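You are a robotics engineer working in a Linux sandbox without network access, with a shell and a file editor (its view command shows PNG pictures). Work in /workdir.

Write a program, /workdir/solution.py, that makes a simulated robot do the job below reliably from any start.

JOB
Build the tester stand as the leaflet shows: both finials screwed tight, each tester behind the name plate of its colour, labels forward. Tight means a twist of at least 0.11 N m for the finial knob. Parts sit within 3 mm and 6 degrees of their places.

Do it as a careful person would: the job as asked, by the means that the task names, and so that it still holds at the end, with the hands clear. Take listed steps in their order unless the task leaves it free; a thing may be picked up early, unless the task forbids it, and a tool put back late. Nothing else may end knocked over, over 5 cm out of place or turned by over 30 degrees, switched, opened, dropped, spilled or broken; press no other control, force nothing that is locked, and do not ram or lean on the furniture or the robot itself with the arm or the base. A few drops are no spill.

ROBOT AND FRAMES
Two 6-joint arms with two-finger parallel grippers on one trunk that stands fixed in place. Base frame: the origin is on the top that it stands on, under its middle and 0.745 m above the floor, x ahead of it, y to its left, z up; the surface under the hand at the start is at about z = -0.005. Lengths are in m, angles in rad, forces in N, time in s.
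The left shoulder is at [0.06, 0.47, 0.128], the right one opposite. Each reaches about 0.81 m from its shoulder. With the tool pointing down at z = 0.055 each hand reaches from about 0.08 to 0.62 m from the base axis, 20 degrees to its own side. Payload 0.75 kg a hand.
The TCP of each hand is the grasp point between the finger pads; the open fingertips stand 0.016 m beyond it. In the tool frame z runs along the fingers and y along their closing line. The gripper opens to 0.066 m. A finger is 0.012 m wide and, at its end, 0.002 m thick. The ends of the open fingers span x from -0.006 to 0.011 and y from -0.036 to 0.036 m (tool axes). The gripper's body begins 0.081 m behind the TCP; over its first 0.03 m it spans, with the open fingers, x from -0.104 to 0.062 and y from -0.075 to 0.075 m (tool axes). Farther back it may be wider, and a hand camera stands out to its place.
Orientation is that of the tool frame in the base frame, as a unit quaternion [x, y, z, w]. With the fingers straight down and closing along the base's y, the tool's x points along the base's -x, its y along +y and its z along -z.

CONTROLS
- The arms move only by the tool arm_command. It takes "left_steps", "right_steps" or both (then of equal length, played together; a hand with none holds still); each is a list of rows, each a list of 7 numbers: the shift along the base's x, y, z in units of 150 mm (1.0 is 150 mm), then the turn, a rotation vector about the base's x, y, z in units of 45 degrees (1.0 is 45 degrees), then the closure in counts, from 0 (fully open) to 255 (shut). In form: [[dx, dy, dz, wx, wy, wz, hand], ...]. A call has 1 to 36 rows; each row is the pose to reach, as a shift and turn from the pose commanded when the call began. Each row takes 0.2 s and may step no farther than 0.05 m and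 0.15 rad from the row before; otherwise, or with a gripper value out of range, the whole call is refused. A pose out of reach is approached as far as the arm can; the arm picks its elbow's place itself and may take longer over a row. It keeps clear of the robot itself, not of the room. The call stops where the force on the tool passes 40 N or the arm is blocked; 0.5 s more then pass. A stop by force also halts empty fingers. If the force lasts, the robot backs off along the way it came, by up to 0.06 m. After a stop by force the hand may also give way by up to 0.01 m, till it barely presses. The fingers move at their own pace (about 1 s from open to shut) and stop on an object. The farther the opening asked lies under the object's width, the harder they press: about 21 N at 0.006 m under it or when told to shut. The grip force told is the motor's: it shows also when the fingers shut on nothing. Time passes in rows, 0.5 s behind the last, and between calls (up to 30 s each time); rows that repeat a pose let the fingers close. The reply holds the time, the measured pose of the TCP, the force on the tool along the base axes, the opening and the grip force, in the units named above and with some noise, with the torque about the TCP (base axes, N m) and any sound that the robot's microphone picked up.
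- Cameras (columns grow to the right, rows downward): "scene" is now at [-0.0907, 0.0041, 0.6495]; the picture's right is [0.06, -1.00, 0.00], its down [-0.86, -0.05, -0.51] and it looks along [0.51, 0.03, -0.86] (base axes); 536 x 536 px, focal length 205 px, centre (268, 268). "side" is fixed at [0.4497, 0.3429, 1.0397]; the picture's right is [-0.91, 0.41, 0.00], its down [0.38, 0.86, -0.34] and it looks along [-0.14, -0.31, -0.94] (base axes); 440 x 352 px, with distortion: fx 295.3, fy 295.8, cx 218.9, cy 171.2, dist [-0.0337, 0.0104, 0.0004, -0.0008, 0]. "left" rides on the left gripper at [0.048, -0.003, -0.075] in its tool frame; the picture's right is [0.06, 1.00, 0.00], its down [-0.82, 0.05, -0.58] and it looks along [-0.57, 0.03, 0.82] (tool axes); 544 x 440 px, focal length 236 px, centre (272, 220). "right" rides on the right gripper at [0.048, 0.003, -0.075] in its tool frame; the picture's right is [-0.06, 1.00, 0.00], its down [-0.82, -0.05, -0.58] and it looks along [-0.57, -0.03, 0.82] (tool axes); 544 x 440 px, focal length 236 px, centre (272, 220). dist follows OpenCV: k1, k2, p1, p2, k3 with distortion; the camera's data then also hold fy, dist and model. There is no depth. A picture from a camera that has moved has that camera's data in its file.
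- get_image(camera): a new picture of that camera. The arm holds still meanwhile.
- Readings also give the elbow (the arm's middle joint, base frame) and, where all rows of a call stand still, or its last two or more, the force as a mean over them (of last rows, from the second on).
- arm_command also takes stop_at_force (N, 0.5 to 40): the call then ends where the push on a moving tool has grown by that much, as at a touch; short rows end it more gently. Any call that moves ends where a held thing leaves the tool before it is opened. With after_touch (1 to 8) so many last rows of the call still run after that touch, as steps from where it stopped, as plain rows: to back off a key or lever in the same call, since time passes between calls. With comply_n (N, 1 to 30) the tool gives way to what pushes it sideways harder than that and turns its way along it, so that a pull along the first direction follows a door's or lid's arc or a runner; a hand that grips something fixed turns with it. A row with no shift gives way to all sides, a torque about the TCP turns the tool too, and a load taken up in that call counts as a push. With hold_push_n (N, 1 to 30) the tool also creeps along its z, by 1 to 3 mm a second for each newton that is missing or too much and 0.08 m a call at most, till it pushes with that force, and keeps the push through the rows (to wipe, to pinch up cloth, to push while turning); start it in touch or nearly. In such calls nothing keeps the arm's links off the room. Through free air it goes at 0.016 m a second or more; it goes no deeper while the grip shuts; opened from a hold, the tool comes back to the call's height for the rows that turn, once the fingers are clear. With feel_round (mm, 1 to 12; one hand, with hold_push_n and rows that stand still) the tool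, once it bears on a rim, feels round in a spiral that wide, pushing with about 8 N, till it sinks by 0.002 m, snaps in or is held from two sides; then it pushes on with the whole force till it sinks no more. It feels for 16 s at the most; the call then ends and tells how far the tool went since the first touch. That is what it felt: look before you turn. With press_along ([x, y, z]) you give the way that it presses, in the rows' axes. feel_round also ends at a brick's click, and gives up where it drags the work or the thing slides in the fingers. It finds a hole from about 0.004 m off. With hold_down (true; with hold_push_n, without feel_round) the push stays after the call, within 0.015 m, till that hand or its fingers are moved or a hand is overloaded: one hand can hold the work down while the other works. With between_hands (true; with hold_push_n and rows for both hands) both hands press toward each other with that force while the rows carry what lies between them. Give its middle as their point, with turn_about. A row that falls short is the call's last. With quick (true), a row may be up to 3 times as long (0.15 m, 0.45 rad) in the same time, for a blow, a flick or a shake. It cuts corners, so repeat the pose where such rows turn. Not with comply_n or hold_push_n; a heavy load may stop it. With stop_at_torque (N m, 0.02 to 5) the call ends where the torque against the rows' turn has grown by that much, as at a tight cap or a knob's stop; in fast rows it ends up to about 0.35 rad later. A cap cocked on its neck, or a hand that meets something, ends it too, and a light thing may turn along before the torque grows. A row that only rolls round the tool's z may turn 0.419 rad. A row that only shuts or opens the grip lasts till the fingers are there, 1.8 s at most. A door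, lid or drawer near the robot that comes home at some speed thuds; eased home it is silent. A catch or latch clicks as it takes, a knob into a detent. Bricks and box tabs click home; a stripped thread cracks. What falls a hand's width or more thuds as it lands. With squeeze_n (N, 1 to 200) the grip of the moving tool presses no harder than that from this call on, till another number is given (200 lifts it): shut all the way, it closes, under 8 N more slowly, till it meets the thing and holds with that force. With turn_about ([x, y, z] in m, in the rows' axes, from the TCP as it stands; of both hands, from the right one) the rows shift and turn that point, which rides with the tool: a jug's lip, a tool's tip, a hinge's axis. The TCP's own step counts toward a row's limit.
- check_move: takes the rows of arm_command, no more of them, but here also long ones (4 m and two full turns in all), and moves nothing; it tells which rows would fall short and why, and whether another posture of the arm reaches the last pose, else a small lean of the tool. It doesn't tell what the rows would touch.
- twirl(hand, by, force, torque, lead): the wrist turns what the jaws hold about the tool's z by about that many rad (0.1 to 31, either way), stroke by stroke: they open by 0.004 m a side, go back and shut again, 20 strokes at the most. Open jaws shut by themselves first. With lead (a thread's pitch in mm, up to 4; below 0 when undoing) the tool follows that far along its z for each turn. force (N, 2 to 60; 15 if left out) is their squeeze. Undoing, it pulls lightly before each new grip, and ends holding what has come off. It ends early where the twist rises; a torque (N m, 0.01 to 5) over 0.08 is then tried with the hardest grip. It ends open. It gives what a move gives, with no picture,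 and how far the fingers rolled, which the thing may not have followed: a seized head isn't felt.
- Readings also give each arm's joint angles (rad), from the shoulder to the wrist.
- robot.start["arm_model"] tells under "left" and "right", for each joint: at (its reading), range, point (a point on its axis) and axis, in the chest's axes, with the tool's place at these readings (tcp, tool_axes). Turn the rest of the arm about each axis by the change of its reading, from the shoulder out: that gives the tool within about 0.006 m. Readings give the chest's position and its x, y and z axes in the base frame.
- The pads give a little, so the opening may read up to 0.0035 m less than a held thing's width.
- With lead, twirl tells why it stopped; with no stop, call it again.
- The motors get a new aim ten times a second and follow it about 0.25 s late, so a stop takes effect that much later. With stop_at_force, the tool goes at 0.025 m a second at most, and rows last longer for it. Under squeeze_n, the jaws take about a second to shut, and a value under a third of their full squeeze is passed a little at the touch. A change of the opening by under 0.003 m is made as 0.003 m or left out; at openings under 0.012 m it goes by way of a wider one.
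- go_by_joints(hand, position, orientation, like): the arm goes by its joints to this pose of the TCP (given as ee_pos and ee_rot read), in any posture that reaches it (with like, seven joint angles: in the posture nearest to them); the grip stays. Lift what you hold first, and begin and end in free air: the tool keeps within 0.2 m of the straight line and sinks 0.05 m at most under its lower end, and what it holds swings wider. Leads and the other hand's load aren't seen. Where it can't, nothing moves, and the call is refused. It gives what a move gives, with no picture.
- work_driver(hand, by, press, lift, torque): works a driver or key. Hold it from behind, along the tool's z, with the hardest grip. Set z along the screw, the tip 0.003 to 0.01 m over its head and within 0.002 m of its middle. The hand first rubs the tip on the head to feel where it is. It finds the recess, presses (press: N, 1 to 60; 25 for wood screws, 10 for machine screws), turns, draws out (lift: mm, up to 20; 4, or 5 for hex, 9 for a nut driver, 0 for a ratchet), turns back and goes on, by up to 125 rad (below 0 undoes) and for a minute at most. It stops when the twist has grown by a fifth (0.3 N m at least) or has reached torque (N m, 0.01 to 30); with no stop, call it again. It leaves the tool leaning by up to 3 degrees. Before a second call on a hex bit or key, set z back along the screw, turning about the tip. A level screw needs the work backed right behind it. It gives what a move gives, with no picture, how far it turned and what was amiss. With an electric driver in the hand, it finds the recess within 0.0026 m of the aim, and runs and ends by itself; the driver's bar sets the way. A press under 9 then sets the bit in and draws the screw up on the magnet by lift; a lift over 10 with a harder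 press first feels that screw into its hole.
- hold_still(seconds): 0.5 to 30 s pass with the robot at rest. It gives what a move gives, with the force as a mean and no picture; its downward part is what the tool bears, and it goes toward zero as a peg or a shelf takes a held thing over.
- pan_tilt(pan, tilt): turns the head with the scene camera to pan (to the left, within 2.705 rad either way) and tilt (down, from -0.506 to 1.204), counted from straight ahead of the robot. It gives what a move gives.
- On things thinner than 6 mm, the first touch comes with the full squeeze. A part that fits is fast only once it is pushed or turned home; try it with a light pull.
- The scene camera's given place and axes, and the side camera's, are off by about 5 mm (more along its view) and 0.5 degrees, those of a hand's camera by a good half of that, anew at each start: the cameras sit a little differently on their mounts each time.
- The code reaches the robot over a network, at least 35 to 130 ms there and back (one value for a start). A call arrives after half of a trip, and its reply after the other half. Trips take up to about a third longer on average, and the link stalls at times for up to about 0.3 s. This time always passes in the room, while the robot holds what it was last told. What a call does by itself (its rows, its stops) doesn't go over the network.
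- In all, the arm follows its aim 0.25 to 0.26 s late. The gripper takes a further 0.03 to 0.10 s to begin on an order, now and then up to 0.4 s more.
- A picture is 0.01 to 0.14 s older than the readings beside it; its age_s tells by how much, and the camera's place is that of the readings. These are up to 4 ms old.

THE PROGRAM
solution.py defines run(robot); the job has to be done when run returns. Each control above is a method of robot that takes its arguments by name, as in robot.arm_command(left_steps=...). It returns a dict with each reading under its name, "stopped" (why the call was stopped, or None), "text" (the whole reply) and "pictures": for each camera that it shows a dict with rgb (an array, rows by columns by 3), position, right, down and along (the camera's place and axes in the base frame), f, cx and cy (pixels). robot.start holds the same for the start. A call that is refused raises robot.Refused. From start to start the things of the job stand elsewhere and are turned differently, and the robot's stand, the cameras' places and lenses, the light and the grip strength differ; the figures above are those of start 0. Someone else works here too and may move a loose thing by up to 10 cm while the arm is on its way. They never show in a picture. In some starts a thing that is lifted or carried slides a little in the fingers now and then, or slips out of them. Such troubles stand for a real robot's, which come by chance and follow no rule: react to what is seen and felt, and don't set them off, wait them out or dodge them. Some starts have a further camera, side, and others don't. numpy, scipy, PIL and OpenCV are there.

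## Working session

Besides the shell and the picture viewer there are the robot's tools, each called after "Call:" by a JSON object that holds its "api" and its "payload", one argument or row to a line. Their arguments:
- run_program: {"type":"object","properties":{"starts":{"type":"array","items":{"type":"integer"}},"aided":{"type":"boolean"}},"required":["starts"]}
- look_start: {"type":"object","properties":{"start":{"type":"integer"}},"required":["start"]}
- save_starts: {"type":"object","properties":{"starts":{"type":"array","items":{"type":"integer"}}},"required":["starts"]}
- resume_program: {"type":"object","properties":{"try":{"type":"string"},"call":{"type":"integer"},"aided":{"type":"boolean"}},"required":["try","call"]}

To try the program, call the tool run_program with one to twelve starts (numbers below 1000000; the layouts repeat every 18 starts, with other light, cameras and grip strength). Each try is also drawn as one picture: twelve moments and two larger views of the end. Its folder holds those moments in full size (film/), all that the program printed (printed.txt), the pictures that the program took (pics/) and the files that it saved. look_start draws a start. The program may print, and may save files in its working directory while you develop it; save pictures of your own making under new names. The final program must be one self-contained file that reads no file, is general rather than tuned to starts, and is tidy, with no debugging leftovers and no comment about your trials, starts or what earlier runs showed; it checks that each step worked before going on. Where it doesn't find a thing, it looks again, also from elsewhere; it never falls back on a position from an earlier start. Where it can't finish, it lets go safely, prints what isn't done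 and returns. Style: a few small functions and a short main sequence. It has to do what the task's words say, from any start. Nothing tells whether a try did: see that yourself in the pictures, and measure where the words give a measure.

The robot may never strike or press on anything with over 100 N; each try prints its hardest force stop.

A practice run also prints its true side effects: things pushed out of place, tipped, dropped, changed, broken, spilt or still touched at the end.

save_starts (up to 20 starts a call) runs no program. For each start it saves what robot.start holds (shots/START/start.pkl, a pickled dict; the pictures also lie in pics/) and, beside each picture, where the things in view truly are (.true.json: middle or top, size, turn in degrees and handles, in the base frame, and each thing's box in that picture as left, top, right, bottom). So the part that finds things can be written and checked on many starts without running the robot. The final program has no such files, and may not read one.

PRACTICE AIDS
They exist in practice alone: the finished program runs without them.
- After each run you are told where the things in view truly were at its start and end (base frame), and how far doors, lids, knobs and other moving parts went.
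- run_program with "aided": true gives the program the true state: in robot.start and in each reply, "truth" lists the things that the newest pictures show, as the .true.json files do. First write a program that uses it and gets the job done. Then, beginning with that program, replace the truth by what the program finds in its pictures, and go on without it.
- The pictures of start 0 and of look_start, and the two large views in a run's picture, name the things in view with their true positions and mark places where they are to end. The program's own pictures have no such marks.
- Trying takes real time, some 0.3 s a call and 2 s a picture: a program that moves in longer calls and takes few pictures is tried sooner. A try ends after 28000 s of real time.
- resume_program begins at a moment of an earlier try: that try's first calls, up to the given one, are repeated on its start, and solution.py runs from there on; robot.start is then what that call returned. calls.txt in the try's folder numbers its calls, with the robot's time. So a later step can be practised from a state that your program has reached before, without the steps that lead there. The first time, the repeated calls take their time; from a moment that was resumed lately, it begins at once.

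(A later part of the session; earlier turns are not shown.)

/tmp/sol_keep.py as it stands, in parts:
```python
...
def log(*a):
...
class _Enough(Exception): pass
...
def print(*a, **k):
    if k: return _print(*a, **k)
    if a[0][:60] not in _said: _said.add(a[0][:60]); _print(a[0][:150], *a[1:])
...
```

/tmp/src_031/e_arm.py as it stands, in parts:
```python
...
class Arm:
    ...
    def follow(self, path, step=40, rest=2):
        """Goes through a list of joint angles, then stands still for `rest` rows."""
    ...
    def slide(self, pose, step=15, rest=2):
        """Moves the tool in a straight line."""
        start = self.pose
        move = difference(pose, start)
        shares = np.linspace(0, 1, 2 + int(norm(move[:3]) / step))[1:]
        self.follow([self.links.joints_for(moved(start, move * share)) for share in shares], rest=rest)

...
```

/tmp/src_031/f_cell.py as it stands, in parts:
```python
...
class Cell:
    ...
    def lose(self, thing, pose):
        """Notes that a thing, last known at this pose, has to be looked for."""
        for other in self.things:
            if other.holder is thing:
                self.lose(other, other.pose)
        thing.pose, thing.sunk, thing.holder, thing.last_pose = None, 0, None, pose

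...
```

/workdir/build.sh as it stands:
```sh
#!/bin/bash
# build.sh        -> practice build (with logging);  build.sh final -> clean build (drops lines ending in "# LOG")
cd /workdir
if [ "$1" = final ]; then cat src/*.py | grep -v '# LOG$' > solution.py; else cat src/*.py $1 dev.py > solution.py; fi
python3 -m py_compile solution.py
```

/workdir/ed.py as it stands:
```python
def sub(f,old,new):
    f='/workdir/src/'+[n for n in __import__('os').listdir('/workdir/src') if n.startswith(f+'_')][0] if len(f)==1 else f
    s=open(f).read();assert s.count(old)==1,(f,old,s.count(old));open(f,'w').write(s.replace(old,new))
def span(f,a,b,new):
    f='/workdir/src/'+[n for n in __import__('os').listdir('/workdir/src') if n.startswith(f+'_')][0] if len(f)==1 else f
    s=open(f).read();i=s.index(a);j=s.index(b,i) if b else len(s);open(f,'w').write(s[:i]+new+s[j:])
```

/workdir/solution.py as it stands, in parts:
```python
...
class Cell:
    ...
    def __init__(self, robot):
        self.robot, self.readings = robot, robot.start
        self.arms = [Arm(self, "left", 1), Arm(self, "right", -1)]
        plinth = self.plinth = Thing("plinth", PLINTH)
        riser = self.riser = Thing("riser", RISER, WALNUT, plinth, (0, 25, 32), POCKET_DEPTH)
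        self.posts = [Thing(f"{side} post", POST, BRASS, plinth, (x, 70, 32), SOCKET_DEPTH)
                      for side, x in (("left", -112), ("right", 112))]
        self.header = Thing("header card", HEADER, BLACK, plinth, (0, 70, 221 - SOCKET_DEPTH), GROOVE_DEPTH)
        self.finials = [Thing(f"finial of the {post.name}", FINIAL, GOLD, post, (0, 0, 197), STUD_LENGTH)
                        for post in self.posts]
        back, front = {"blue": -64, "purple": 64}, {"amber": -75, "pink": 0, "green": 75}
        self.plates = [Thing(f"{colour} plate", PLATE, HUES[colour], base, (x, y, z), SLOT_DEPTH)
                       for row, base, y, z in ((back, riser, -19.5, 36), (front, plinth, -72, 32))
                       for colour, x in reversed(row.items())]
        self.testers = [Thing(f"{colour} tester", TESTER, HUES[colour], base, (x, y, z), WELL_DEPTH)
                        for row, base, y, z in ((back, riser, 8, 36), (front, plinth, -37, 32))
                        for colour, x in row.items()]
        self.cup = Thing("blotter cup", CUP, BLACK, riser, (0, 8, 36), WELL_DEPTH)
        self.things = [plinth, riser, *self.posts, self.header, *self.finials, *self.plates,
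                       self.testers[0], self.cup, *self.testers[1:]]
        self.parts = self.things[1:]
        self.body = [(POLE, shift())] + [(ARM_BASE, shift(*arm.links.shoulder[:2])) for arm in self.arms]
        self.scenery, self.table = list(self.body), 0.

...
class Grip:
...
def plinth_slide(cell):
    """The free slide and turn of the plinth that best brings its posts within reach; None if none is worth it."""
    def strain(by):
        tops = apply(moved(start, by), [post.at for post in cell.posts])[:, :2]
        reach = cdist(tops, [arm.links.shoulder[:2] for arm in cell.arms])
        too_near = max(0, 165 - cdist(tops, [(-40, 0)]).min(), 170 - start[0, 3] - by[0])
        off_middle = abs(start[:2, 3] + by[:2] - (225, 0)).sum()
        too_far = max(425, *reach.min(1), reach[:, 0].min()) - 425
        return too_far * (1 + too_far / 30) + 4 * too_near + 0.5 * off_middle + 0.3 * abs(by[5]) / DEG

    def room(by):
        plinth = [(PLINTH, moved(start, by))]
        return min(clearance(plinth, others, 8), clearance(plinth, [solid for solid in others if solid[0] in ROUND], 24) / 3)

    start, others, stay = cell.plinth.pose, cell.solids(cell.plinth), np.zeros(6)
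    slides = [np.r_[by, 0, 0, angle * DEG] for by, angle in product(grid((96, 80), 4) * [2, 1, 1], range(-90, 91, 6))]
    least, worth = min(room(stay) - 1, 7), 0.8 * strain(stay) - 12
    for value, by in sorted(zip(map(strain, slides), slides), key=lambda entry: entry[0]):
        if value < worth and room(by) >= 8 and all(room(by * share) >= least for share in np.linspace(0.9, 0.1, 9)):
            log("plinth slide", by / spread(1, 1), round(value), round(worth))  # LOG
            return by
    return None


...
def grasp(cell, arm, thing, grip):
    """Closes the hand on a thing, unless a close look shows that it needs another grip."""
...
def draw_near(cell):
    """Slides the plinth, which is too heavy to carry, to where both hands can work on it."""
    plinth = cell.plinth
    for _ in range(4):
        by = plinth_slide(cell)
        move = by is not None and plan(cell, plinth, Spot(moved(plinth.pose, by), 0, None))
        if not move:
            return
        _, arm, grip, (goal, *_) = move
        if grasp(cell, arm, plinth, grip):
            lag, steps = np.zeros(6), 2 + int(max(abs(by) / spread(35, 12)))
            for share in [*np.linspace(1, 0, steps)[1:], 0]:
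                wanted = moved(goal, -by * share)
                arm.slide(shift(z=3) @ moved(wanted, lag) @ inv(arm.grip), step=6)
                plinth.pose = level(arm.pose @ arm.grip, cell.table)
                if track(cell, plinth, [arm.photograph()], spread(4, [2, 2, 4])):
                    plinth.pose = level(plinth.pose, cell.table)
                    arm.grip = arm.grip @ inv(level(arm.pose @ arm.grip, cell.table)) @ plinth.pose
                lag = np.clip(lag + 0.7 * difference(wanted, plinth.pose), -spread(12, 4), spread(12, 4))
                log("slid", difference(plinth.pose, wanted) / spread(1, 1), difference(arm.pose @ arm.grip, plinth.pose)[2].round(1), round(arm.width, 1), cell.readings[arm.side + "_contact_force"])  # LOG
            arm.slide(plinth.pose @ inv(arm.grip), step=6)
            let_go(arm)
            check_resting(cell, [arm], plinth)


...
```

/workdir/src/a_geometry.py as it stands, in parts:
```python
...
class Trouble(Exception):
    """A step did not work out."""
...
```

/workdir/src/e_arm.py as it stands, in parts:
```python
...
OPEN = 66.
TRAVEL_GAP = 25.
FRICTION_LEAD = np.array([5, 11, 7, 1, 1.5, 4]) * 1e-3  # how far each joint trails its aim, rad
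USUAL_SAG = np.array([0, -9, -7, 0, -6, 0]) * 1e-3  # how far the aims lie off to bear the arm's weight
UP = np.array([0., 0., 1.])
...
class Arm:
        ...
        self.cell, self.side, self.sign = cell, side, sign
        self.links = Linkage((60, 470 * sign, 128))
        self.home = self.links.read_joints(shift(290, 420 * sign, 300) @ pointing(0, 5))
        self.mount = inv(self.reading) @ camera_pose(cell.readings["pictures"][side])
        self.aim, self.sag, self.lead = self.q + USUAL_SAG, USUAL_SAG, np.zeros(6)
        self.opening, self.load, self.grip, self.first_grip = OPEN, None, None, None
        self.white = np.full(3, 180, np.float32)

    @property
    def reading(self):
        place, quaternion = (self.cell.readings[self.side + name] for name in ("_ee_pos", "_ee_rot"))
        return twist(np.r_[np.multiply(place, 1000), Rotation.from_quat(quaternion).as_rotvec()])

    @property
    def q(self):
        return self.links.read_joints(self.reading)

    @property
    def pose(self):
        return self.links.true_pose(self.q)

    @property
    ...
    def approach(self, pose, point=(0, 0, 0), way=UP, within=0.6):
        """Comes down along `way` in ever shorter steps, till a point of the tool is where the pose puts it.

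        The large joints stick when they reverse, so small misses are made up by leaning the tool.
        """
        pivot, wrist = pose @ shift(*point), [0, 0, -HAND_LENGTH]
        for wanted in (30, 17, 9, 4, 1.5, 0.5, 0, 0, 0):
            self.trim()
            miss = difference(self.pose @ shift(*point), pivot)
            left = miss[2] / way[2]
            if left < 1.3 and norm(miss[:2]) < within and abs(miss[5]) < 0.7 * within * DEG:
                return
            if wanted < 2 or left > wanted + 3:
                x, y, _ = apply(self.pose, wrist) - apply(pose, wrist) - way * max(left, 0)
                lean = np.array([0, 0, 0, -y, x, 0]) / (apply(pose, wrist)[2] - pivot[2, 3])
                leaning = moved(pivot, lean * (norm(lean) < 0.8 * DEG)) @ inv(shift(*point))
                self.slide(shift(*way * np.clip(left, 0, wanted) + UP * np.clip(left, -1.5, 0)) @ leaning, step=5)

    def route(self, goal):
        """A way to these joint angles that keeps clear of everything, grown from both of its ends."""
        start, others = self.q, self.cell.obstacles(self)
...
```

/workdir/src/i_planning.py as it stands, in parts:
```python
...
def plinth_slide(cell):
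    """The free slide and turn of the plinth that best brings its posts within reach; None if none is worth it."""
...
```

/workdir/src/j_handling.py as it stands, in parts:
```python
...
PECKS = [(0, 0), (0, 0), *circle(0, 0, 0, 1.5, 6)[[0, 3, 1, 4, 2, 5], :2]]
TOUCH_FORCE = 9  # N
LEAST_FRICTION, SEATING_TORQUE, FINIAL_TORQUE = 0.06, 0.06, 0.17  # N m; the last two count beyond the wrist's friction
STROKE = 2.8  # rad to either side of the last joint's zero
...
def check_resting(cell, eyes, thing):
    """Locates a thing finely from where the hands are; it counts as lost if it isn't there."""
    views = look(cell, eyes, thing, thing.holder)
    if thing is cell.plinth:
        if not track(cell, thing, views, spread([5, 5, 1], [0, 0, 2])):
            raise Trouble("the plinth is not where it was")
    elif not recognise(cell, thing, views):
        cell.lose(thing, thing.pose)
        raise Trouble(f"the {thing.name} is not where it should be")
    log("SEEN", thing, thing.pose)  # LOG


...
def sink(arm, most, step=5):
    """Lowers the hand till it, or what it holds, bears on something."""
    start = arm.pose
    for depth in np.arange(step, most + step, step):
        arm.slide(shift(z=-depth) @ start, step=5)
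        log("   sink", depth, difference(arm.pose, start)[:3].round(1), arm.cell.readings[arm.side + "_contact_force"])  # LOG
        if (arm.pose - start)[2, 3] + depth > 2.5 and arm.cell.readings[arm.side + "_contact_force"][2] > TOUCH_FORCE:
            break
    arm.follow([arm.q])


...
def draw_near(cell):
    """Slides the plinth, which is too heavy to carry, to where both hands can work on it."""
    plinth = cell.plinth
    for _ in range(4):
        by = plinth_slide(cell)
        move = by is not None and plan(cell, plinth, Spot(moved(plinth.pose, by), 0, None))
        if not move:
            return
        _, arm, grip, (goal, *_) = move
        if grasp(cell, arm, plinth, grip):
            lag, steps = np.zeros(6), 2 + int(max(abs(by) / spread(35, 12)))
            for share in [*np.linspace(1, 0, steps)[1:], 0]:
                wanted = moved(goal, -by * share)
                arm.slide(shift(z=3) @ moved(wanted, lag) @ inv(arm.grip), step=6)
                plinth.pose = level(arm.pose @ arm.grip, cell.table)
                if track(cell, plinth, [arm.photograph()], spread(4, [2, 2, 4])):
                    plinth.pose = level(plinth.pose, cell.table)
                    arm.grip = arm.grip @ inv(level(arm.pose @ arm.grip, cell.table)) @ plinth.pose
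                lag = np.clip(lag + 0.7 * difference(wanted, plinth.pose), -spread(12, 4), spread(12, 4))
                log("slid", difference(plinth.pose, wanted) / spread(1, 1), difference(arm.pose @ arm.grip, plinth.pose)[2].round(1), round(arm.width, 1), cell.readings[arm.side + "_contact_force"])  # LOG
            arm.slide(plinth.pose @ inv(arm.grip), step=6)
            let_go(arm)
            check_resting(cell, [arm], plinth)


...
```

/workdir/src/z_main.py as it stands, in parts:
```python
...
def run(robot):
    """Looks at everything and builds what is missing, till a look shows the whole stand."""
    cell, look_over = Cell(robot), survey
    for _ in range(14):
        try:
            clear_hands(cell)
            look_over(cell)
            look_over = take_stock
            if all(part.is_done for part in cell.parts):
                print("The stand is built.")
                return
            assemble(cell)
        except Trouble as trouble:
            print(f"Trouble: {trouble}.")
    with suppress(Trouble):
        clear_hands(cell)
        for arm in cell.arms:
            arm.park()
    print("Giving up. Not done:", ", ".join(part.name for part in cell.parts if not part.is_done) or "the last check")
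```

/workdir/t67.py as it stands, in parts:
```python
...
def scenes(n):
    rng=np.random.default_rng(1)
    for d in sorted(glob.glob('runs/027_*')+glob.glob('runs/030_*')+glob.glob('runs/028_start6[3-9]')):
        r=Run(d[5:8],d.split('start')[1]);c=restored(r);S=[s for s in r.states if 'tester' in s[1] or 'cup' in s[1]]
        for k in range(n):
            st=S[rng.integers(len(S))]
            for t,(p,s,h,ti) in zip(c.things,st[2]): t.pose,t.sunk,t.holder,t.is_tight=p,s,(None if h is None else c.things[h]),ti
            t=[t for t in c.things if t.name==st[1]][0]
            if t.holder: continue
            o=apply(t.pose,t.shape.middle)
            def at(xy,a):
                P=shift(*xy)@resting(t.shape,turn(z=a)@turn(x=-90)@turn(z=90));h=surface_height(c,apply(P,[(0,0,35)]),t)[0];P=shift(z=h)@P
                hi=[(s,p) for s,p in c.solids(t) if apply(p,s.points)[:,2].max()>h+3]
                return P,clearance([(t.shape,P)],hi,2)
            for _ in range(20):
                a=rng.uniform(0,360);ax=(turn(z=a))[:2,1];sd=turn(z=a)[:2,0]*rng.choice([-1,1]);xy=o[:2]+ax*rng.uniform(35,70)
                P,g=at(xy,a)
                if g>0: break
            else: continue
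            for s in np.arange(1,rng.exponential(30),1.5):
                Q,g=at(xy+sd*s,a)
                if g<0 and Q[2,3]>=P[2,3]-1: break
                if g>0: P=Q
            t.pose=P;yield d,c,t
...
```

```bash
cd /workdir && cat > /tmp/e6.py <<'E'
from ed import *
sub('e','''    @property
    def other(self):''','''    @property
    def bears_down(self):
        return self.cell.readings[self.side + "_contact_force"][2] > TOUCH_FORCE

    @property
    def other(self):''')
sub('e','''TRAVEL_GAP = 25.
''','''TRAVEL_GAP = 25.
TOUCH_FORCE = 9.  # N
''')
sub('j','''TOUCH_FORCE = 9  # N
''','')
sub('j','''arm.cell.readings[arm.side + "_contact_force"][2] > TOUCH_FORCE:''','''arm.bears_down:''')
sub('e','''till a point of the tool is where the pose puts it.
''','''till a point of the tool is in place or the hand touches.
''')
sub('e','''@ leaning, step=5)
''','''@ leaning, step=5)
                if self.bears_down:
                    return self.follow([self.q])
''')
sub('j','''        cell.lose(thing, thing.pose)
        raise Trouble(f"the fingers missed the {thing.name}")''','''        if thing is not cell.plinth:
            cell.lose(thing, thing.pose)
        raise Trouble(f"the fingers missed the {thing.name}")''')
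sub('j','''    for _ in range(4):
        by = plinth_slide(cell)''','''    for _ in range(9):
        by = plinth_slide(cell)''')
sub('j','''            arm.slide(plinth.pose @ inv(arm.grip), step=6)
''','''                if arm.width > grip.width + 3:  # a tight turn pries the fingers open, and needs a new grip
                    break
            arm.slide(plinth.pose @ inv(arm.grip), step=6)
''')
sub('z','range(14)','range(20)')
E
PYTHONPATH=/workdir:$PYTHONPATH python3 /tmp/e6.py; ./build.sh && OMP_NUM_THREADS=1 python3 smoke.py 18 1 | uniq -c | tail -3; cat > x_plinth.py <<'E'


def assemble(cell):
    draw_near(cell)
    raise _Enough()
E
./build.sh x_plinth.py
```

```text
      1 The stand is built.
      1 [823] END cpu 122 wall 125 sim 1449 pics 188
      1 
```

Call:
{"api": "run_program", "payload": {
  "starts": [87,78,84,82],
  "aided": true
}}

```text
start 87: the program ran to its end; ended at 257 s after 102 calls; force stops 0; side effects: none; picture: runs/035_start87/film.png
truly, at the start (base frame, m): display plinth middle [0.298, 0.049, 0.015], turned 166.0 degrees; riser middle [0.375, 0.316, 0.031], turned -96.0 degrees; display post middle [0.417, -0.175, 0.101], turned -91.0 degrees; display post middle [0.416, -0.325, 0.101], turned -91.0 degrees; header card middle [0.447, 0.309, 0.039], turned -96.0 degrees; name plate middle [0.293, 0.253, 0.017], turned -96.0 degrees; tester middle [0.276, -0.288, 0.057], turned -56.0 degrees; name plate middle [0.232, 0.292, 0.017], turned -96.0 degrees; tester middle [0.342, -0.174, 0.057], turned -66.0 degrees; name plate middle [0.308, 0.396, 0.017], turned -96.0 degrees; tester middle [0.341, -0.324, 0.057], turned -81.0 degrees; name plate middle [0.24, 0.371, 0.017], turned -96.0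 degrees; tester middle [0.341, -0.249, 0.057], turned -121.0 degrees; name plate middle [0.301, 0.324, 0.017], turned -96.0 degrees; tester middle [0.277, -0.208, 0.057], turned -106.0 degrees; blotter cup middle [0.446, -0.082, 0.014], turned -47.0 degrees
truly, at the end (base frame, m): display plinth middle [0.222, 0.036, 0.015], turned 124.0 degrees; riser middle [0.375, 0.316, 0.031], turned -96.0 degrees; display post middle [0.417, -0.175, 0.101], turned -91.0 degrees; display post middle [0.416, -0.325, 0.101], turned -91.0 degrees; header card middle [0.447, 0.309, 0.039], turned -96.0 degrees; name plate middle [0.293, 0.253, 0.017], turned -96.0 degrees; tester middle [0.276, -0.288, 0.057], turned -56.0 degrees; name plate middle [0.232, 0.292, 0.017], turned -96.0 degrees; tester middle [0.342, -0.174, 0.057], turned -66.0 degrees; name plate middle [0.308, 0.396, 0.017], turned -96.0 degrees; tester middle [0.341, -0.324, 0.057], turned -81.0 degrees; name plate middle [0.24, 0.371, 0.017], turned -96.0 degrees; tester middle [0.341, -0.249, 0.057], turned -121.0 degrees; name plate middle [0.301, 0.324, 0.017], turned -96.0 degrees; tester middle [0.277, -0.208, 0.057], turned -106.0 degrees; blotter cup middle [0.446, -0.082, 0.014], turned -47.0 degrees
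CRASH _Enough()

start 78: the program ran to its end; ended at 249 s after 96 calls; force stops 0; side effects: none; picture: runs/035_start78/film.png
truly, at the start (base frame, m): display plinth middle [0.317, -0.023, 0.006], turned -168.0 degrees; riser middle [0.389, 0.25, 0.022], turned -97.0 degrees; display post middle [0.438, -0.219, 0.093], turned -95.0 degrees; display post middle [0.425, -0.368, 0.093], turned -95.0 degrees; header card middle [0.46, 0.242, 0.03], turned -97.0 degrees; name plate middle [0.305, 0.188, 0.008], turned -97.0 degrees; tester middle [0.289, -0.322, 0.048], turned -60.0 degrees; name plate middle [0.245, 0.228, 0.008], turned -97.0 degrees; tester middle [0.363, -0.213, 0.048], turned -70.0 degrees; name plate middle [0.323, 0.331, 0.008], turned -97.0 degrees; tester middle [0.35, -0.362, 0.048], turned -85.0 degrees; name plate middle [0.254, 0.307, 0.008], turned -97.0 degrees; tester middle [0.357, -0.287, 0.048], turned -125.0 degrees; name plate middle [0.314, 0.26, 0.008], turned -97.0 degrees; tester middle [0.295, -0.242, 0.048], turned -110.0 degrees; blotter cup middle [0.528, -0.281, 0.005], turned -97.0 degrees
truly, at the end (base frame, m): display plinth middle [0.239, 0.012, 0.006], turned 146.0 degrees; riser middle [0.389, 0.25, 0.022], turned -97.0 degrees; display post middle [0.438, -0.219, 0.093], turned -95.0 degrees; display post middle [0.425, -0.368, 0.093], turned -95.0 degrees; header card middle [0.46, 0.242, 0.03], turned -97.0 degrees; tester middle [0.289, -0.322, 0.048], turned -60.0 degrees; name plate middle [0.245, 0.228, 0.008], turned -97.0 degrees; tester middle [0.363, -0.213, 0.048], turned -70.0 degrees; name plate middle [0.323, 0.331, 0.008], turned -97.0 degrees; tester middle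 [0.35, -0.362, 0.048], turned -85.0 degrees; name plate middle [0.254, 0.307, 0.008], turned -97.0 degrees; tester middle [0.357, -0.287, 0.048], turned -125.0 degrees; name plate middle [0.314, 0.26, 0.008], turned -97.0 degrees; tester middle [0.295, -0.242, 0.048], turned -110.0 degrees; blotter cup middle [0.528, -0.281, 0.005], turned -97.0 degrees; finial knob middle [0.282, -0.372, 0.014], turned 110.0 degrees
CRASH _Enough()

start 84: the program ran to its end; ended at 299 s after 139 calls; force stops 0; side effects: none; picture: runs/035_start84/film.png
truly, at the start (base frame, m): display plinth middle [0.284, -0.019, 0.015], turned 20.0 degrees; riser middle [0.321, 0.294, 0.031], turned -78.0 degrees; display post middle [0.436, -0.226, 0.102], turned -86.0 degrees; display post middle [0.447, -0.376, 0.102], turned -86.0 degrees; header card middle [0.392, 0.309, 0.039], turned -78.0 degrees; name plate middle [0.264, 0.208, 0.017], turned -78.0 degrees; tester middle [0.305, -0.352, 0.057], turned -51.0 degrees; name plate middle [0.193, 0.225, 0.017], turned -78.0 degrees; tester middle [0.378, -0.214, 0.057], turned 156.0 degrees; name plate middle [0.233, 0.348, 0.017], turned -78.0 degrees; tester middle [0.372, -0.382, 0.057], turned -76.0 degrees; name plate middle [0.176, 0.303, 0.017], turned -78.0 degrees; tester middle [0.367, -0.307, 0.057], turned -116.0 degrees; name plate middle [0.248, 0.278, 0.017], turned -78.0 degrees; tester middle [0.299, -0.272, 0.057], turned -101.0 degrees; blotter cup middle [0.325, -0.487, 0.014], turned -176.0 degrees
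truly, at the end (base frame, m): display plinth middle [0.233, -0.016, 0.015], turned 51.0 degrees; riser middle [0.321, 0.294, 0.031], turned -78.0 degrees; display post middle [0.436, -0.226, 0.102], turned -86.0 degrees; display post middle [0.447, -0.376, 0.102], turned -86.0 degrees; header card middle [0.392, 0.309, 0.039], turned -78.0 degrees; name plate middle [0.264, 0.208, 0.017], turned -78.0 degrees; tester middle [0.305, -0.352, 0.057], turned -51.0 degrees; name plate middle [0.193, 0.225, 0.017], turned -78.0 degrees; tester middle [0.378, -0.214, 0.057], turned 156.0 degrees; name plate middle [0.233, 0.348, 0.017], turned -78.0 degrees; tester middle [0.372, -0.382, 0.057], turned -76.0 degrees; name plate middle [0.176, 0.303, 0.017], turned -78.0 degrees; tester middle [0.367, -0.307, 0.057], turned -116.0 degrees; name plate middle [0.248, 0.278, 0.017], turned -78.0 degrees; tester middle [0.299, -0.272, 0.057], turned -101.0 degrees; blotter cup middle [0.325, -0.487, 0.014], turned -176.0 degrees
CRASH _Enough()

start 82: the program ran to its end; ended at 257 s after 104 calls; force stops 0; side effects: none; picture: runs/035_start82/film.png
truly, at the start (base frame, m): display plinth middle [0.292, -0.027, 0.014], turned -166.0 degrees; riser middle [0.348, 0.278, 0.03], turned -78.0 degrees; display post middle [0.443, -0.224, 0.1], turned -85.0 degrees; display post middle [0.455, -0.373, 0.1], turned -85.0 degrees; header card middle [0.418, 0.294, 0.038], turned -78.0 degrees; name plate middle [0.29, 0.192, 0.016], turned -78.0 degrees; tester middle [0.313, -0.35, 0.056], turned -50.0 degrees; name plate middle [0.219, 0.209, 0.016], turned -78.0 degrees; tester middle [0.368, -0.23, 0.056], turned -60.0 degrees; name plate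 middle [0.259, 0.332, 0.016], turned -78.0 degrees; tester middle [0.38, -0.379, 0.056], turned -75.0 degrees; name plate middle [0.202, 0.287, 0.016], turned -78.0 degrees; tester middle [0.374, -0.305, 0.056], turned -115.0 degrees; name plate middle [0.274, 0.262, 0.016], turned -78.0 degrees; tester middle [0.306, -0.27, 0.056], turned -100.0 degrees; blotter cup middle [0.449, -0.299, 0.059], turned -85.0 degrees
truly, at the end (base frame, m): display plinth middle [0.203, -0.016, 0.014], turned -83.0 degrees; riser middle [0.348, 0.278, 0.03], turned -78.0 degrees; display post middle [0.443, -0.224, 0.1], turned -85.0 degrees; display post middle [0.455, -0.373, 0.1], turned -85.0 degrees; header card middle [0.418, 0.294, 0.038], turned -78.0 degrees; name plate middle [0.29, 0.192, 0.016], turned -78.0 degrees; tester middle [0.313, -0.35, 0.056], turned -50.0 degrees; name plate middle [0.219, 0.209, 0.016], turned -78.0 degrees; tester middle [0.368, -0.23, 0.056], turned -60.0 degrees; name plate middle [0.259, 0.332, 0.016], turned -78.0 degrees; tester middle [0.38, -0.379, 0.056], turned -75.0 degrees; name plate middle [0.202, 0.287, 0.016], turned -78.0 degrees; tester middle [0.374, -0.305, 0.056], turned -115.0 degrees; name plate middle [0.274, 0.262, 0.016], turned -78.0 degrees; tester middle [0.306, -0.27, 0.056], turned -100.0 degrees; blotter cup middle [0.449, -0.299, 0.059], turned -85.0 degrees
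CRASH _Enough()
```

```bash
cd /workdir && ./build.sh; cat > pl.sh <<'E'
for f in runs/$1_start*/log.txt; do echo $f | cut -c6-17; grep -E "plinth slide|gripped plinth|slid " $f | sed -E 's/ +/ /g; s/\[ /[/g; s/ \]/]/g' | python3 -c "
import sys,re
o=''
for l in sys.stdin:
    x=re.findall(r'-?\d+\.?\d*',l)
    if 'slide' in l: o+=' | %s,%s,%.0f (%s<%s):'%(x[1],x[2],float(x[6]),x[7],x[8])
    elif 'gripped' in l: o+=' w'+x[1]
    else: o+=' %.0f/%s'%(float(x[6]),x[8])
print(o)"; done | paste - - | cut -c1-400
E
bash pl.sh 035; grep TROUBLE runs/035*/log.txt | cut -c1-150
```

```text
035_start78/	 | -64.,20.,-48 (144<1082): w19.3 8/19.4 8/22.1 | -56.,20.,-30 (134<541): w19.9 7/19.2 7/20.8 2/22.2
035_start82/	 | -144.,-16.,60 (270<1076): w20.3 -3/18.8 -2/19.2 -2/19.5 -0/20.2 2/20.2 2/20.0 | 64.,24.,24 (25<175): w20.2 -7/19.6 -5/22.3
035_start84/	 | -56.,0.,36 (23<191): w19.8 -10/19.6 -6/21.8 | -24.,0.,18 (18<20): w20.4 -8/19.6 -10/24.0 | -16.,-8.,12 (15<15): w19.2 -12/20.5 -8/25.0 | -8.,-4.,6 (13<13): w18.7 -6/19.3 -6/21.4
035_start87/	 | -72.,-8.,-42 (35<482): w19.2 8/19.2 2/20.0 2/21.7 | -16.,-4.,-12 (26<37): w20.0 10/19.5 -1/20.0
```

```bash
cd /workdir && cat > /tmp/e7.py <<'E'
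from ed import *
sub('f','self.scenery, self.table = list(self.body), 0.','self.scenery, self.table, self.slides_made = list(self.body), 0., 0')
sub('i','0.8 * strain(stay) - 12','0.8 * strain(stay) - 12 - 8 * cell.slides_made')
sub('j','''        if grasp(cell, arm, plinth, grip):
''','''        if grasp(cell, arm, plinth, grip):
            cell.slides_made += 1
''')
E
PYTHONPATH=/workdir:$PYTHONPATH python3 /tmp/e7.py; ./build.sh && OMP_NUM_THREADS=1 python3 smoke.py 18 1 | uniq -c | tail -3; ./build.sh final; grep -c "LOG\|[^.]log(" solution.py; wc -l solution.py; md5sum solution.py; rm -rf /tmp/src_036; cp -r src /tmp/src_036
```

```text
      1 The stand is built.
      1 [823] END cpu 120 wall 122 sim 1449 pics 188
      1 
0
1768 solution.py
6df60016b3c2f6a4e467ecced6dc32fe  solution.py
```

Call:
{"api": "run_program", "payload": {
  "starts": [92,93,94,95,96,97,98,100]
}}

```text
start 92: the program ran to its end; ended at 2172 s after 1130 calls; force stops 0; side effects: none; picture: runs/036_start92/film.png
truly, at the start (base frame, m): display plinth middle [0.342, -0.011, 0.006], turned -99.0 degrees; riser middle [0.392, 0.286, 0.022], turned -89.0 degrees; display post middle [0.413, -0.22, 0.093], turned -96.0 degrees; display post middle [0.397, -0.369, 0.093], turned -96.0 degrees; header card middle [0.464, 0.287, 0.03], turned -89.0 degrees; name plate middle [0.318, 0.212, 0.008], turned -89.0 degrees; tester middle [0.272, -0.332, 0.048], turned -80.0 degrees; name plate middle [0.252, 0.243, 0.008], turned -89.0 degrees; tester middle [0.338, -0.212, 0.048], turned -71.0 degrees; name plate middle [0.315, 0.356, 0.008], turned -89.0 degrees; tester middle [0.323, -0.361, 0.048], turned -86.0 degrees; name plate middle [0.251, 0.323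, 0.008], turned -89.0 degrees; tester middle [0.33, -0.286, 0.048], turned -126.0 degrees; name plate middle [0.317, 0.284, 0.008], turned -89.0 degrees; tester middle [0.27, -0.24, 0.048], turned -111.0 degrees; blotter cup middle [0.15, -0.335, 0.037], turned 163.0 degrees
truly, at the end (base frame, m): display plinth middle [0.215, 0.0, 0.006], turned -93.0 degrees; riser middle [0.241, -0.001, 0.033], turned -93.0 degrees; display post middle [0.292, 0.108, 0.095], turned -94.0 degrees; display post middle [0.279, -0.115, 0.095], turned -94.0 degrees; header card middle [0.285, -0.004, 0.147], turned -93.0 degrees; name plate middle [0.148, 0.079, 0.026], turned -93.0 degrees; tester middle [0.183, 0.078, 0.05], turned -93.0 degrees; name plate middle [0.143, 0.005, 0.026], turned -93.0 degrees; tester middle [0.178, 0.003, 0.05], turned -94.0 degrees; name plate middle [0.139, -0.07, 0.026], turned -93.0 degrees; tester middle [0.174, -0.071, 0.05], turned -94.0 degrees; name plate middle [0.225, 0.064, 0.055], turned -93.0 degrees; tester middle [0.253, 0.063, 0.079], turned -93.0 degrees; name plate middle [0.218, -0.064, 0.055], turned -93.0 degrees; tester middle [0.245, -0.064, 0.079], turned -91.0 degrees; blotter cup middle [0.25, -0.001, 0.082], turned -110.0 degrees
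Trouble: no hand can bring the finial of the right post to its place.
The stand is built.

start 93: the program ran to its end; ended at 2235 s after 1126 calls; force stops 0; side effects: none; picture: runs/036_start93/film.png
truly, at the start (base frame, m): display plinth middle [0.325, 0.065, 0.012], turned -151.0 degrees; riser middle [0.37, 0.366, 0.028], turned -84.0 degrees; display post middle [0.447, -0.135, 0.098], turned -84.0 degrees; display post middle [0.464, -0.284, 0.098], turned -84.0 degrees; header card middle [0.442, 0.374, 0.036], turned -84.0 degrees; name plate middle [0.303, 0.286, 0.014], turned -84.0 degrees; tester middle [0.325, -0.284, 0.054], turned -83.0 degrees; name plate middle [0.235, 0.311, 0.014], turned -84.0 degrees; tester middle [0.372, -0.143, 0.054], turned -59.0 degrees; name plate middle [0.288, 0.429, 0.014], turned -84.0 degrees; tester middle [0.408, -0.32, 0.054], turned 46.0 degrees; name plate middle [0.227, 0.391, 0.014], turned -84.0 degrees; tester middle [0.381, -0.218, 0.054], turned -114.0 degrees; name plate middle [0.296, 0.358, 0.014], turned -84.0 degrees; tester middle [0.312, -0.185, 0.054], turned -99.0 degrees; blotter cup middle [0.334, -0.361, 0.043], turned 88.0 degrees
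truly, at the end (base frame, m): display plinth middle [0.207, 0.061, 0.012], turned -120.0 degrees; riser middle [0.23, 0.049, 0.039], turned -120.0 degrees; display post middle [0.324, 0.123, 0.1], turned -121.0 degrees; display post middle [0.213, -0.071, 0.1], turned 59.0 degrees; header card middle [0.268, 0.026, 0.153], turned -120.0 degrees; name plate middle [0.182, 0.161, 0.032], turned -120.0 degrees; tester middle [0.212, 0.143, 0.056], turned -121.0 degrees; name plate middle [0.145, 0.096, 0.032], turned -119.0 degrees; tester middle [0.175, 0.08, 0.056], turned -120.0 degrees; name plate middle [0.107, 0.031, 0.032], turned -120.0 degrees; tester middle [0.138, 0.014, 0.056], turned -118.0 degrees; name plate middle [0.244, 0.114, 0.061], turned -120.0 degrees; tester middle [0.268, 0.099, 0.085], turned -121.0 degrees; name plate middle [0.181, 0.003, 0.061], turned -120.0 degrees; tester middle [0.205, -0.011, 0.085], turned -119.0 degrees; blotter cup middle [0.237, 0.045, 0.088], turned -46.0 degrees
The stand is built.

start 94: the program ran to its end; ended at 2536 s after 1271 calls; force stops 0; side effects: none; picture: runs/036_start94/film.png
truly, at the start (base frame, m): display plinth middle [0.327, 0.064, 0.008], turned -84.0 degrees; riser middle [0.357, 0.353, 0.024], turned -86.0 degrees; display post middle [0.49, -0.121, 0.094], turned -80.0 degrees; display post middle [0.515, -0.269, 0.094], turned -80.0 degrees; header card middle [0.429, 0.359, 0.032], turned -86.0 degrees; name plate middle [0.288, 0.275, 0.01], turned -86.0 degrees; tester middle [0.371, -0.258, 0.05], turned -45.0 degrees; name plate middle [0.221, 0.302, 0.01], turned -86.0 degrees; tester middle [0.416, -0.134, 0.05], turned -55.0 degrees; name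 plate middle [0.277, 0.419, 0.01], turned -86.0 degrees; tester middle [0.441, -0.282, 0.05], turned -70.0 degrees; name plate middle [0.214, 0.382, 0.01], turned -86.0 degrees; tester middle [0.443, -0.215, 0.05], turned 110.0 degrees; name plate middle [0.282, 0.347, 0.01], turned -86.0 degrees; tester middle [0.358, -0.179, 0.05], turned -95.0 degrees; blotter cup middle [0.522, -0.385, 0.007], turned 11.0 degrees
truly, at the end (base frame, m): display plinth middle [0.181, 0.045, 0.008], turned -102.0 degrees; riser middle [0.206, 0.04, 0.035], turned -102.0 degrees; display post middle [0.273, 0.14, 0.096], turned 77.0 degrees; display post middle [0.226, -0.079, 0.096], turned -103.0 degrees; header card middle [0.249, 0.03, 0.149], turned -102.0 degrees; name plate middle [0.126, 0.133, 0.028], turned -102.0 degrees; tester middle [0.16, 0.127, 0.052], turned -101.0 degrees; name plate middle [0.11, 0.06, 0.028], turned -101.0 degrees; tester middle [0.145, 0.053, 0.052], turned -102.0 degrees; name plate middle [0.095, -0.014, 0.028], turned -102.0 degrees; tester middle [0.129, -0.02, 0.052], turned -101.0 degrees; name plate middle [0.2, 0.106, 0.057], turned -102.0 degrees; tester middle [0.227, 0.102, 0.081], turned -103.0 degrees; name plate middle [0.173, -0.019, 0.057], turned -102.0 degrees; tester middle [0.201, -0.024, 0.081], turned -104.0 degrees; blotter cup middle [0.214, 0.039, 0.084], turned 113.0 degrees
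Trouble: the left post does not go in.
Trouble: the fingers missed the left post.
The stand is built.

start 95: the program ran to its end; ended at 2911 s after 1463 calls; force stops 1, the hardest at 40 N; side effects: none; picture: runs/036_start95/film.png
truly, at the start (base frame, m): display plinth middle [0.289, -0.004, 0.007], turned -88.0 degrees; riser middle [0.341, 0.277, 0.023], turned -83.0 degrees; display post middle [0.451, -0.208, 0.094], turned -84.0 degrees; display post middle [0.467, -0.357, 0.094], turned -84.0 degrees; header card middle [0.412, 0.286, 0.031], turned -83.0 degrees; name plate middle [0.275, 0.196, 0.009], turned -83.0 degrees; tester middle [0.322, -0.356, 0.049], turned -139.0 degrees; name plate middle [0.207, 0.22, 0.009], turned -83.0 degrees; tester middle [0.377, -0.216, 0.049], turned -59.0 degrees; name plate middle [0.258, 0.339, 0.009], turned -83.0 degrees; tester middle [0.392, -0.365, 0.049], turned -74.0 degrees; name plate middle [0.197, 0.299, 0.009], turned -83.0 degrees; tester middle [0.403, -0.289, 0.049], turned -135.0 degrees; name plate middle [0.266, 0.268, 0.009], turned -83.0 degrees; tester middle [0.316, -0.257, 0.049], turned -99.0 degrees; blotter cup middle [0.538, -0.298, 0.006], turned -86.0 degrees
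truly, at the end (base frame, m): display plinth middle [0.164, -0.002, 0.007], turned -87.0 degrees; riser middle [0.189, -0.001, 0.034], turned -87.0 degrees; display post middle [0.229, 0.113, 0.096], turned -88.0 degrees; display post middle [0.24, -0.111, 0.096], turned -88.0 degrees; header card middle [0.234, 0.002, 0.148], turned -87.0 degrees; name plate middle [0.089, 0.069, 0.027], turned -87.0 degrees; tester middle [0.124, 0.071, 0.051], turned -85.0 degrees; name plate middle [0.093, -0.006, 0.027], turned -87.0 degrees; tester middle [0.127, -0.003, 0.051], turned -87.0 degrees; name plate middle [0.096, -0.082, 0.027], turned -87.0 degrees; tester middle [0.131, -0.078, 0.051], turned -89.0 degrees; name plate middle [0.167, 0.061, 0.056], turned -87.0 degrees; tester middle [0.194, 0.064, 0.08], turned -89.0 degrees; name plate middle [0.173, -0.067, 0.056], turned -87.0 degrees; tester middle [0.2, -0.064, 0.08], turned -89.0 degrees; blotter cup middle [0.198, -0.001, 0.083], turned -113.0 degrees
Trouble: the right post has shifted in the fingers.
Trouble: the right arm did not get there (stopped in row 4 (right hand): the force on the tool passed its limit at 40 N (the readings are from after the stop); the commanded pose is now the measured one).
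The stand is built.

start 96: the program ran to its end; ended at 2962 s after 1258 calls; force stops 0; side effects: none; picture: runs/036_start96/film.png
truly, at the start (base frame, m): display plinth middle [0.317, -0.023, 0.014], turned -168.0 degrees; riser middle [0.388, 0.251, 0.03], turned -97.0 degrees; display post middle [0.438, -0.219, 0.1], turned -95.0 degrees; display post middle [0.425, -0.368, 0.1], turned -95.0 degrees; header card middle [0.46, 0.242, 0.038], turned -97.0 degrees; name plate middle [0.305, 0.188, 0.016], turned -97.0 degrees; tester middle [0.289, -0.322, 0.056], turned -60.0 degrees; name plate middle [0.245, 0.228, 0.016], turned -97.0 degrees; tester middle [0.363, -0.213, 0.056], turned -70.0 degrees; name plate middle [0.323, 0.331, 0.016], turned -97.0 degrees; tester middle [0.351, -0.362, 0.056], turned -85.0 degrees; name plate middle [0.254, 0.308, 0.016], turned -97.0 degrees; tester middle [0.357, -0.287, 0.056], turned -125.0 degrees; name plate middle [0.314, 0.26, 0.016], turned -97.0 degrees; tester middle [0.295, -0.242, 0.056], turned -110.0 degrees; blotter cup middle [0.528, -0.281, 0.012], turned -97.0 degrees
truly, at the end (base frame, m): display plinth middle [0.254, 0.016, 0.014], turned 152.0 degrees; riser middle [0.243, -0.006, 0.041], turned 152.0 degrees; display post middle [0.32, -0.098, 0.102], turned 152.0 degrees; display post middle [0.122, 0.006, 0.102], turned 151.0 degrees; header card middle [0.221, -0.046, 0.155], turned 152.0 degrees; name plate middle [0.354, 0.044, 0.034], turned 152.0 degrees; tester middle [0.289, -0.322, 0.056], turned -60.0 degrees; name plate middle [0.288, 0.079, 0.034], turned 152.0 degrees; tester middle [0.363, -0.213, 0.056], turned -70.0 degrees; name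 plate middle [0.221, 0.114, 0.034], turned 152.0 degrees; tester middle [0.351, -0.362, 0.056], turned -85.0 degrees; name plate middle [0.309, -0.019, 0.063], turned 153.0 degrees; tester middle [0.296, -0.044, 0.087], turned 153.0 degrees; name plate middle [0.195, 0.04, 0.063], turned 152.0 degrees; tester middle [0.295, -0.242, 0.056], turned -110.0 degrees; blotter cup middle [0.066, 0.098, 0.013], turned -44.0 degrees
Trouble: the plinth is not where it was.
Trouble: the right arm did not get there (stopped in row 8 (right hand): the held thing left the tool; the commanded pose is now the measured one).
Trouble: the right arm did not get there (stopped in row 8 (right hand): the held thing left the tool; the commanded pose is now the measured one).
Trouble: the right arm did not get there (stopped in row 6 (right hand): the held thing left the tool; the commanded pose is now the measured one).
Trouble: the blotter cup is not where it should be.
Trouble: no free way for the right arm.
Trouble: the blotter cup is not where it should be.
Trouble: the blotter cup is not where it should be.
Trouble: no free way for the right arm.
Trouble: no free way for the right arm.
Trouble: no free way for the right arm.
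Trouble: no free way for the right arm.
Trouble: no free way for the right arm.
Trouble: no free way for the right arm.
Trouble: no free way for the right arm.
Trouble: no free way for the right arm.
Trouble: no free way for the right arm.
Trouble: no free way for the right arm.
Trouble: no free way for the right arm.
Trouble: no free way for the right arm.
Giving up. Not done: blotter cup, purple tester, amber tester, pink tester, green tester

start 97: the program ran to its end; ended at 2154 s after 1098 calls; force stops 0; side effects: none; picture: runs/036_start97/film.png
truly, at the start (base frame, m): display plinth middle [0.373, -0.039, 0.009], turned -81.0 degrees; riser middle [0.369, 0.295, 0.025], turned -73.0 degrees; display post middle [0.49, -0.236, 0.096], turned -84.0 degrees; display post middle [0.505, -0.385, 0.096], turned -84.0 degrees; header card middle [0.44, 0.282, 0.033], turned -77.0 degrees; name plate middle [0.312, 0.18, 0.011], turned -77.0 degrees; tester middle [0.362, -0.364, 0.051], turned -49.0 degrees; name plate middle [0.242, 0.196, 0.011], turned -77.0 degrees; tester middle [0.415, -0.244, 0.051], turned -59.0 degrees; name plate middle [0.28, 0.32, 0.011], turned -77.0 degrees; tester middle [0.431, -0.406, 0.051], turned 155.0 degrees; name plate middle [0.224, 0.274, 0.011], turned -77.0 degrees; tester middle [0.411, -0.323, 0.051], turned -79.0 degrees; name plate middle [0.296, 0.25, 0.011], turned -77.0 degrees; tester middle [0.354, -0.285, 0.051], turned -99.0 degrees; blotter cup middle [0.345, -0.507, 0.008], turned 6.0 degrees
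truly, at the end (base frame, m): display plinth middle [0.228, -0.027, 0.009], turned -80.0 degrees; riser middle [0.253, -0.022, 0.036], turned -80.0 degrees; display post middle [0.277, 0.096, 0.098], turned -81.0 degrees; display post middle [0.317, -0.125, 0.098], turned -81.0 degrees; header card middle [0.297, -0.015, 0.15], turned -80.0 degrees; name plate middle [0.144, 0.034, 0.029], turned -80.0 degrees; tester middle [0.179, 0.041, 0.053], turned -82.0 degrees; name plate middle [0.157, -0.039, 0.029], turned -80.0 degrees; tester middle [0.192, -0.033, 0.053], turned -81.0 degrees; name plate middle [0.17, -0.114, 0.029], turned -80.0 degrees; tester middle [0.205, -0.107, 0.053], turned -79.0 degrees; name plate middle [0.222, 0.038, 0.058], turned -80.0 degrees; tester middle [0.249, 0.043, 0.082], turned -80.0 degrees; name plate middle [0.245, -0.089, 0.058], turned -80.0 degrees; tester middle [0.272, -0.083, 0.082], turned -81.0 degrees; blotter cup middle [0.261, -0.02, 0.085], turned -173.0 degrees
The stand is built.

start 98: the program ran to its end; ended at 2363 s after 1223 calls; force stops 0; side effects: none; picture: runs/036_start98/film.png
truly, at the start (base frame, m): display plinth middle [0.34, 0.008, 0.007], turned -87.0 degrees; riser middle [0.386, 0.298, 0.023], turned -93.0 degrees; display post middle [0.459, -0.186, 0.093], turned -87.0 degrees; display post middle [0.467, -0.336, 0.093], turned -87.0 degrees; header card middle [0.458, 0.294, 0.031], turned -93.0 degrees; name plate middle [0.308, 0.23, 0.009], turned -93.0 degrees; tester middle [0.325, -0.308, 0.049], turned -52.0 degrees; name plate middle [0.244, 0.266, 0.009], turned -93.0 degrees; tester middle [0.384, -0.19, 0.049], turned -62.0 degrees; name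 plate middle [0.316, 0.374, 0.009], turned -93.0 degrees; tester middle [0.383, -0.353, 0.049], turned -37.0 degrees; name plate middle [0.249, 0.346, 0.009], turned -93.0 degrees; tester middle [0.388, -0.265, 0.049], turned -117.0 degrees; name plate middle [0.312, 0.302, 0.009], turned -93.0 degrees; tester middle [0.321, -0.228, 0.049], turned -102.0 degrees; blotter cup middle [0.571, -0.23, 0.005], turned -88.0 degrees
truly, at the end (base frame, m): display plinth middle [0.22, -0.005, 0.007], turned -86.0 degrees; riser middle [0.245, -0.003, 0.034], turned -86.0 degrees; display post middle [0.298, -0.112, 0.095], turned 93.0 degrees; display post middle [0.282, 0.111, 0.095], turned 93.0 degrees; header card middle [0.29, 0.0, 0.148], turned -86.0 degrees; name plate middle [0.143, 0.064, 0.027], turned -86.0 degrees; tester middle [0.177, 0.067, 0.051], turned -86.0 degrees; name plate middle [0.148, -0.011, 0.027], turned -87.0 degrees; tester middle [0.183, -0.008, 0.051], turned -87.0 degrees; name plate middle [0.153, -0.084, 0.027], turned -86.0 degrees; tester middle [0.188, -0.082, 0.051], turned -86.0 degrees; name plate middle [0.221, 0.059, 0.056], turned -86.0 degrees; tester middle [0.248, 0.062, 0.08], turned -86.0 degrees; name plate middle [0.231, -0.069, 0.056], turned -86.0 degrees; tester middle [0.258, -0.066, 0.08], turned -86.0 degrees; blotter cup middle [0.253, -0.002, 0.083], turned -134.0 degrees
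Trouble: the left arm did not get there (stopped in row 8 (left hand): the held thing left the tool; the commanded pose is now the measured one).
Trouble: the right arm did not get there (stopped in row 8 (right hand): the held thing left the tool; the commanded pose is now the measured one).
The stand is built.

start 100: the program ran to its end; ended at 2147 s after 1023 calls; force stops 0; side effects: none; picture: runs/036_start100/film.png
truly, at the start (base frame, m): display plinth middle [0.292, -0.027, 0.006], turned -166.0 degrees; riser middle [0.348, 0.278, 0.022], turned -78.0 degrees; display post middle [0.443, -0.224, 0.093], turned -86.0 degrees; display post middle [0.455, -0.374, 0.093], turned -86.0 degrees; header card middle [0.418, 0.293, 0.03], turned -78.0 degrees; name plate middle [0.29, 0.192, 0.008], turned -78.0 degrees; tester middle [0.312, -0.35, 0.048], turned -51.0 degrees; name plate middle [0.219, 0.209, 0.008], turned -78.0 degrees; tester middle [0.368, -0.23, 0.048], turned -61.0 degrees; name plate middle [0.259, 0.332, 0.008], turned -78.0 degrees; tester middle [0.38, -0.379, 0.048], turned -76.0 degrees; name plate middle [0.202, 0.287, 0.008], turned -78.0 degrees; tester middle [0.374, -0.305, 0.048], turned -116.0 degrees; name plate middle [0.274, 0.262, 0.008], turned -78.0 degrees; tester middle [0.306, -0.27, 0.048], turned -101.0 degrees; blotter cup middle [0.449, -0.299, 0.051], turned -86.0 degrees
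truly, at the end (base frame, m): display plinth middle [0.215, -0.019, 0.006], turned -87.0 degrees; riser middle [0.24, -0.018, 0.033], turned -87.0 degrees; display post middle [0.28, 0.096, 0.095], turned -87.0 degrees; display post middle [0.29, -0.128, 0.095], turned -88.0 degrees; header card middle [0.285, -0.016, 0.147], turned -87.0 degrees; name plate middle [0.139, 0.052, 0.026], turned -88.0 degrees; tester middle [0.174, 0.055, 0.05], turned -87.0 degrees; name plate middle [0.143, -0.023, 0.026], turned -87.0 degrees; tester middle [0.179, -0.02, 0.05], turned -87.0 degrees; name plate middle [0.146, -0.097, 0.026], turned -88.0 degrees; tester middle [0.182, -0.095, 0.05], turned -88.0 degrees; name plate middle [0.218, 0.045, 0.055], turned -87.0 degrees; tester middle [0.245, 0.047, 0.079], turned -88.0 degrees; name plate middle [0.224, -0.082, 0.055], turned -87.0 degrees; tester middle [0.252, -0.081, 0.079], turned -90.0 degrees; blotter cup middle [0.249, -0.017, 0.082], turned 157.0 degrees
The stand is built.
```

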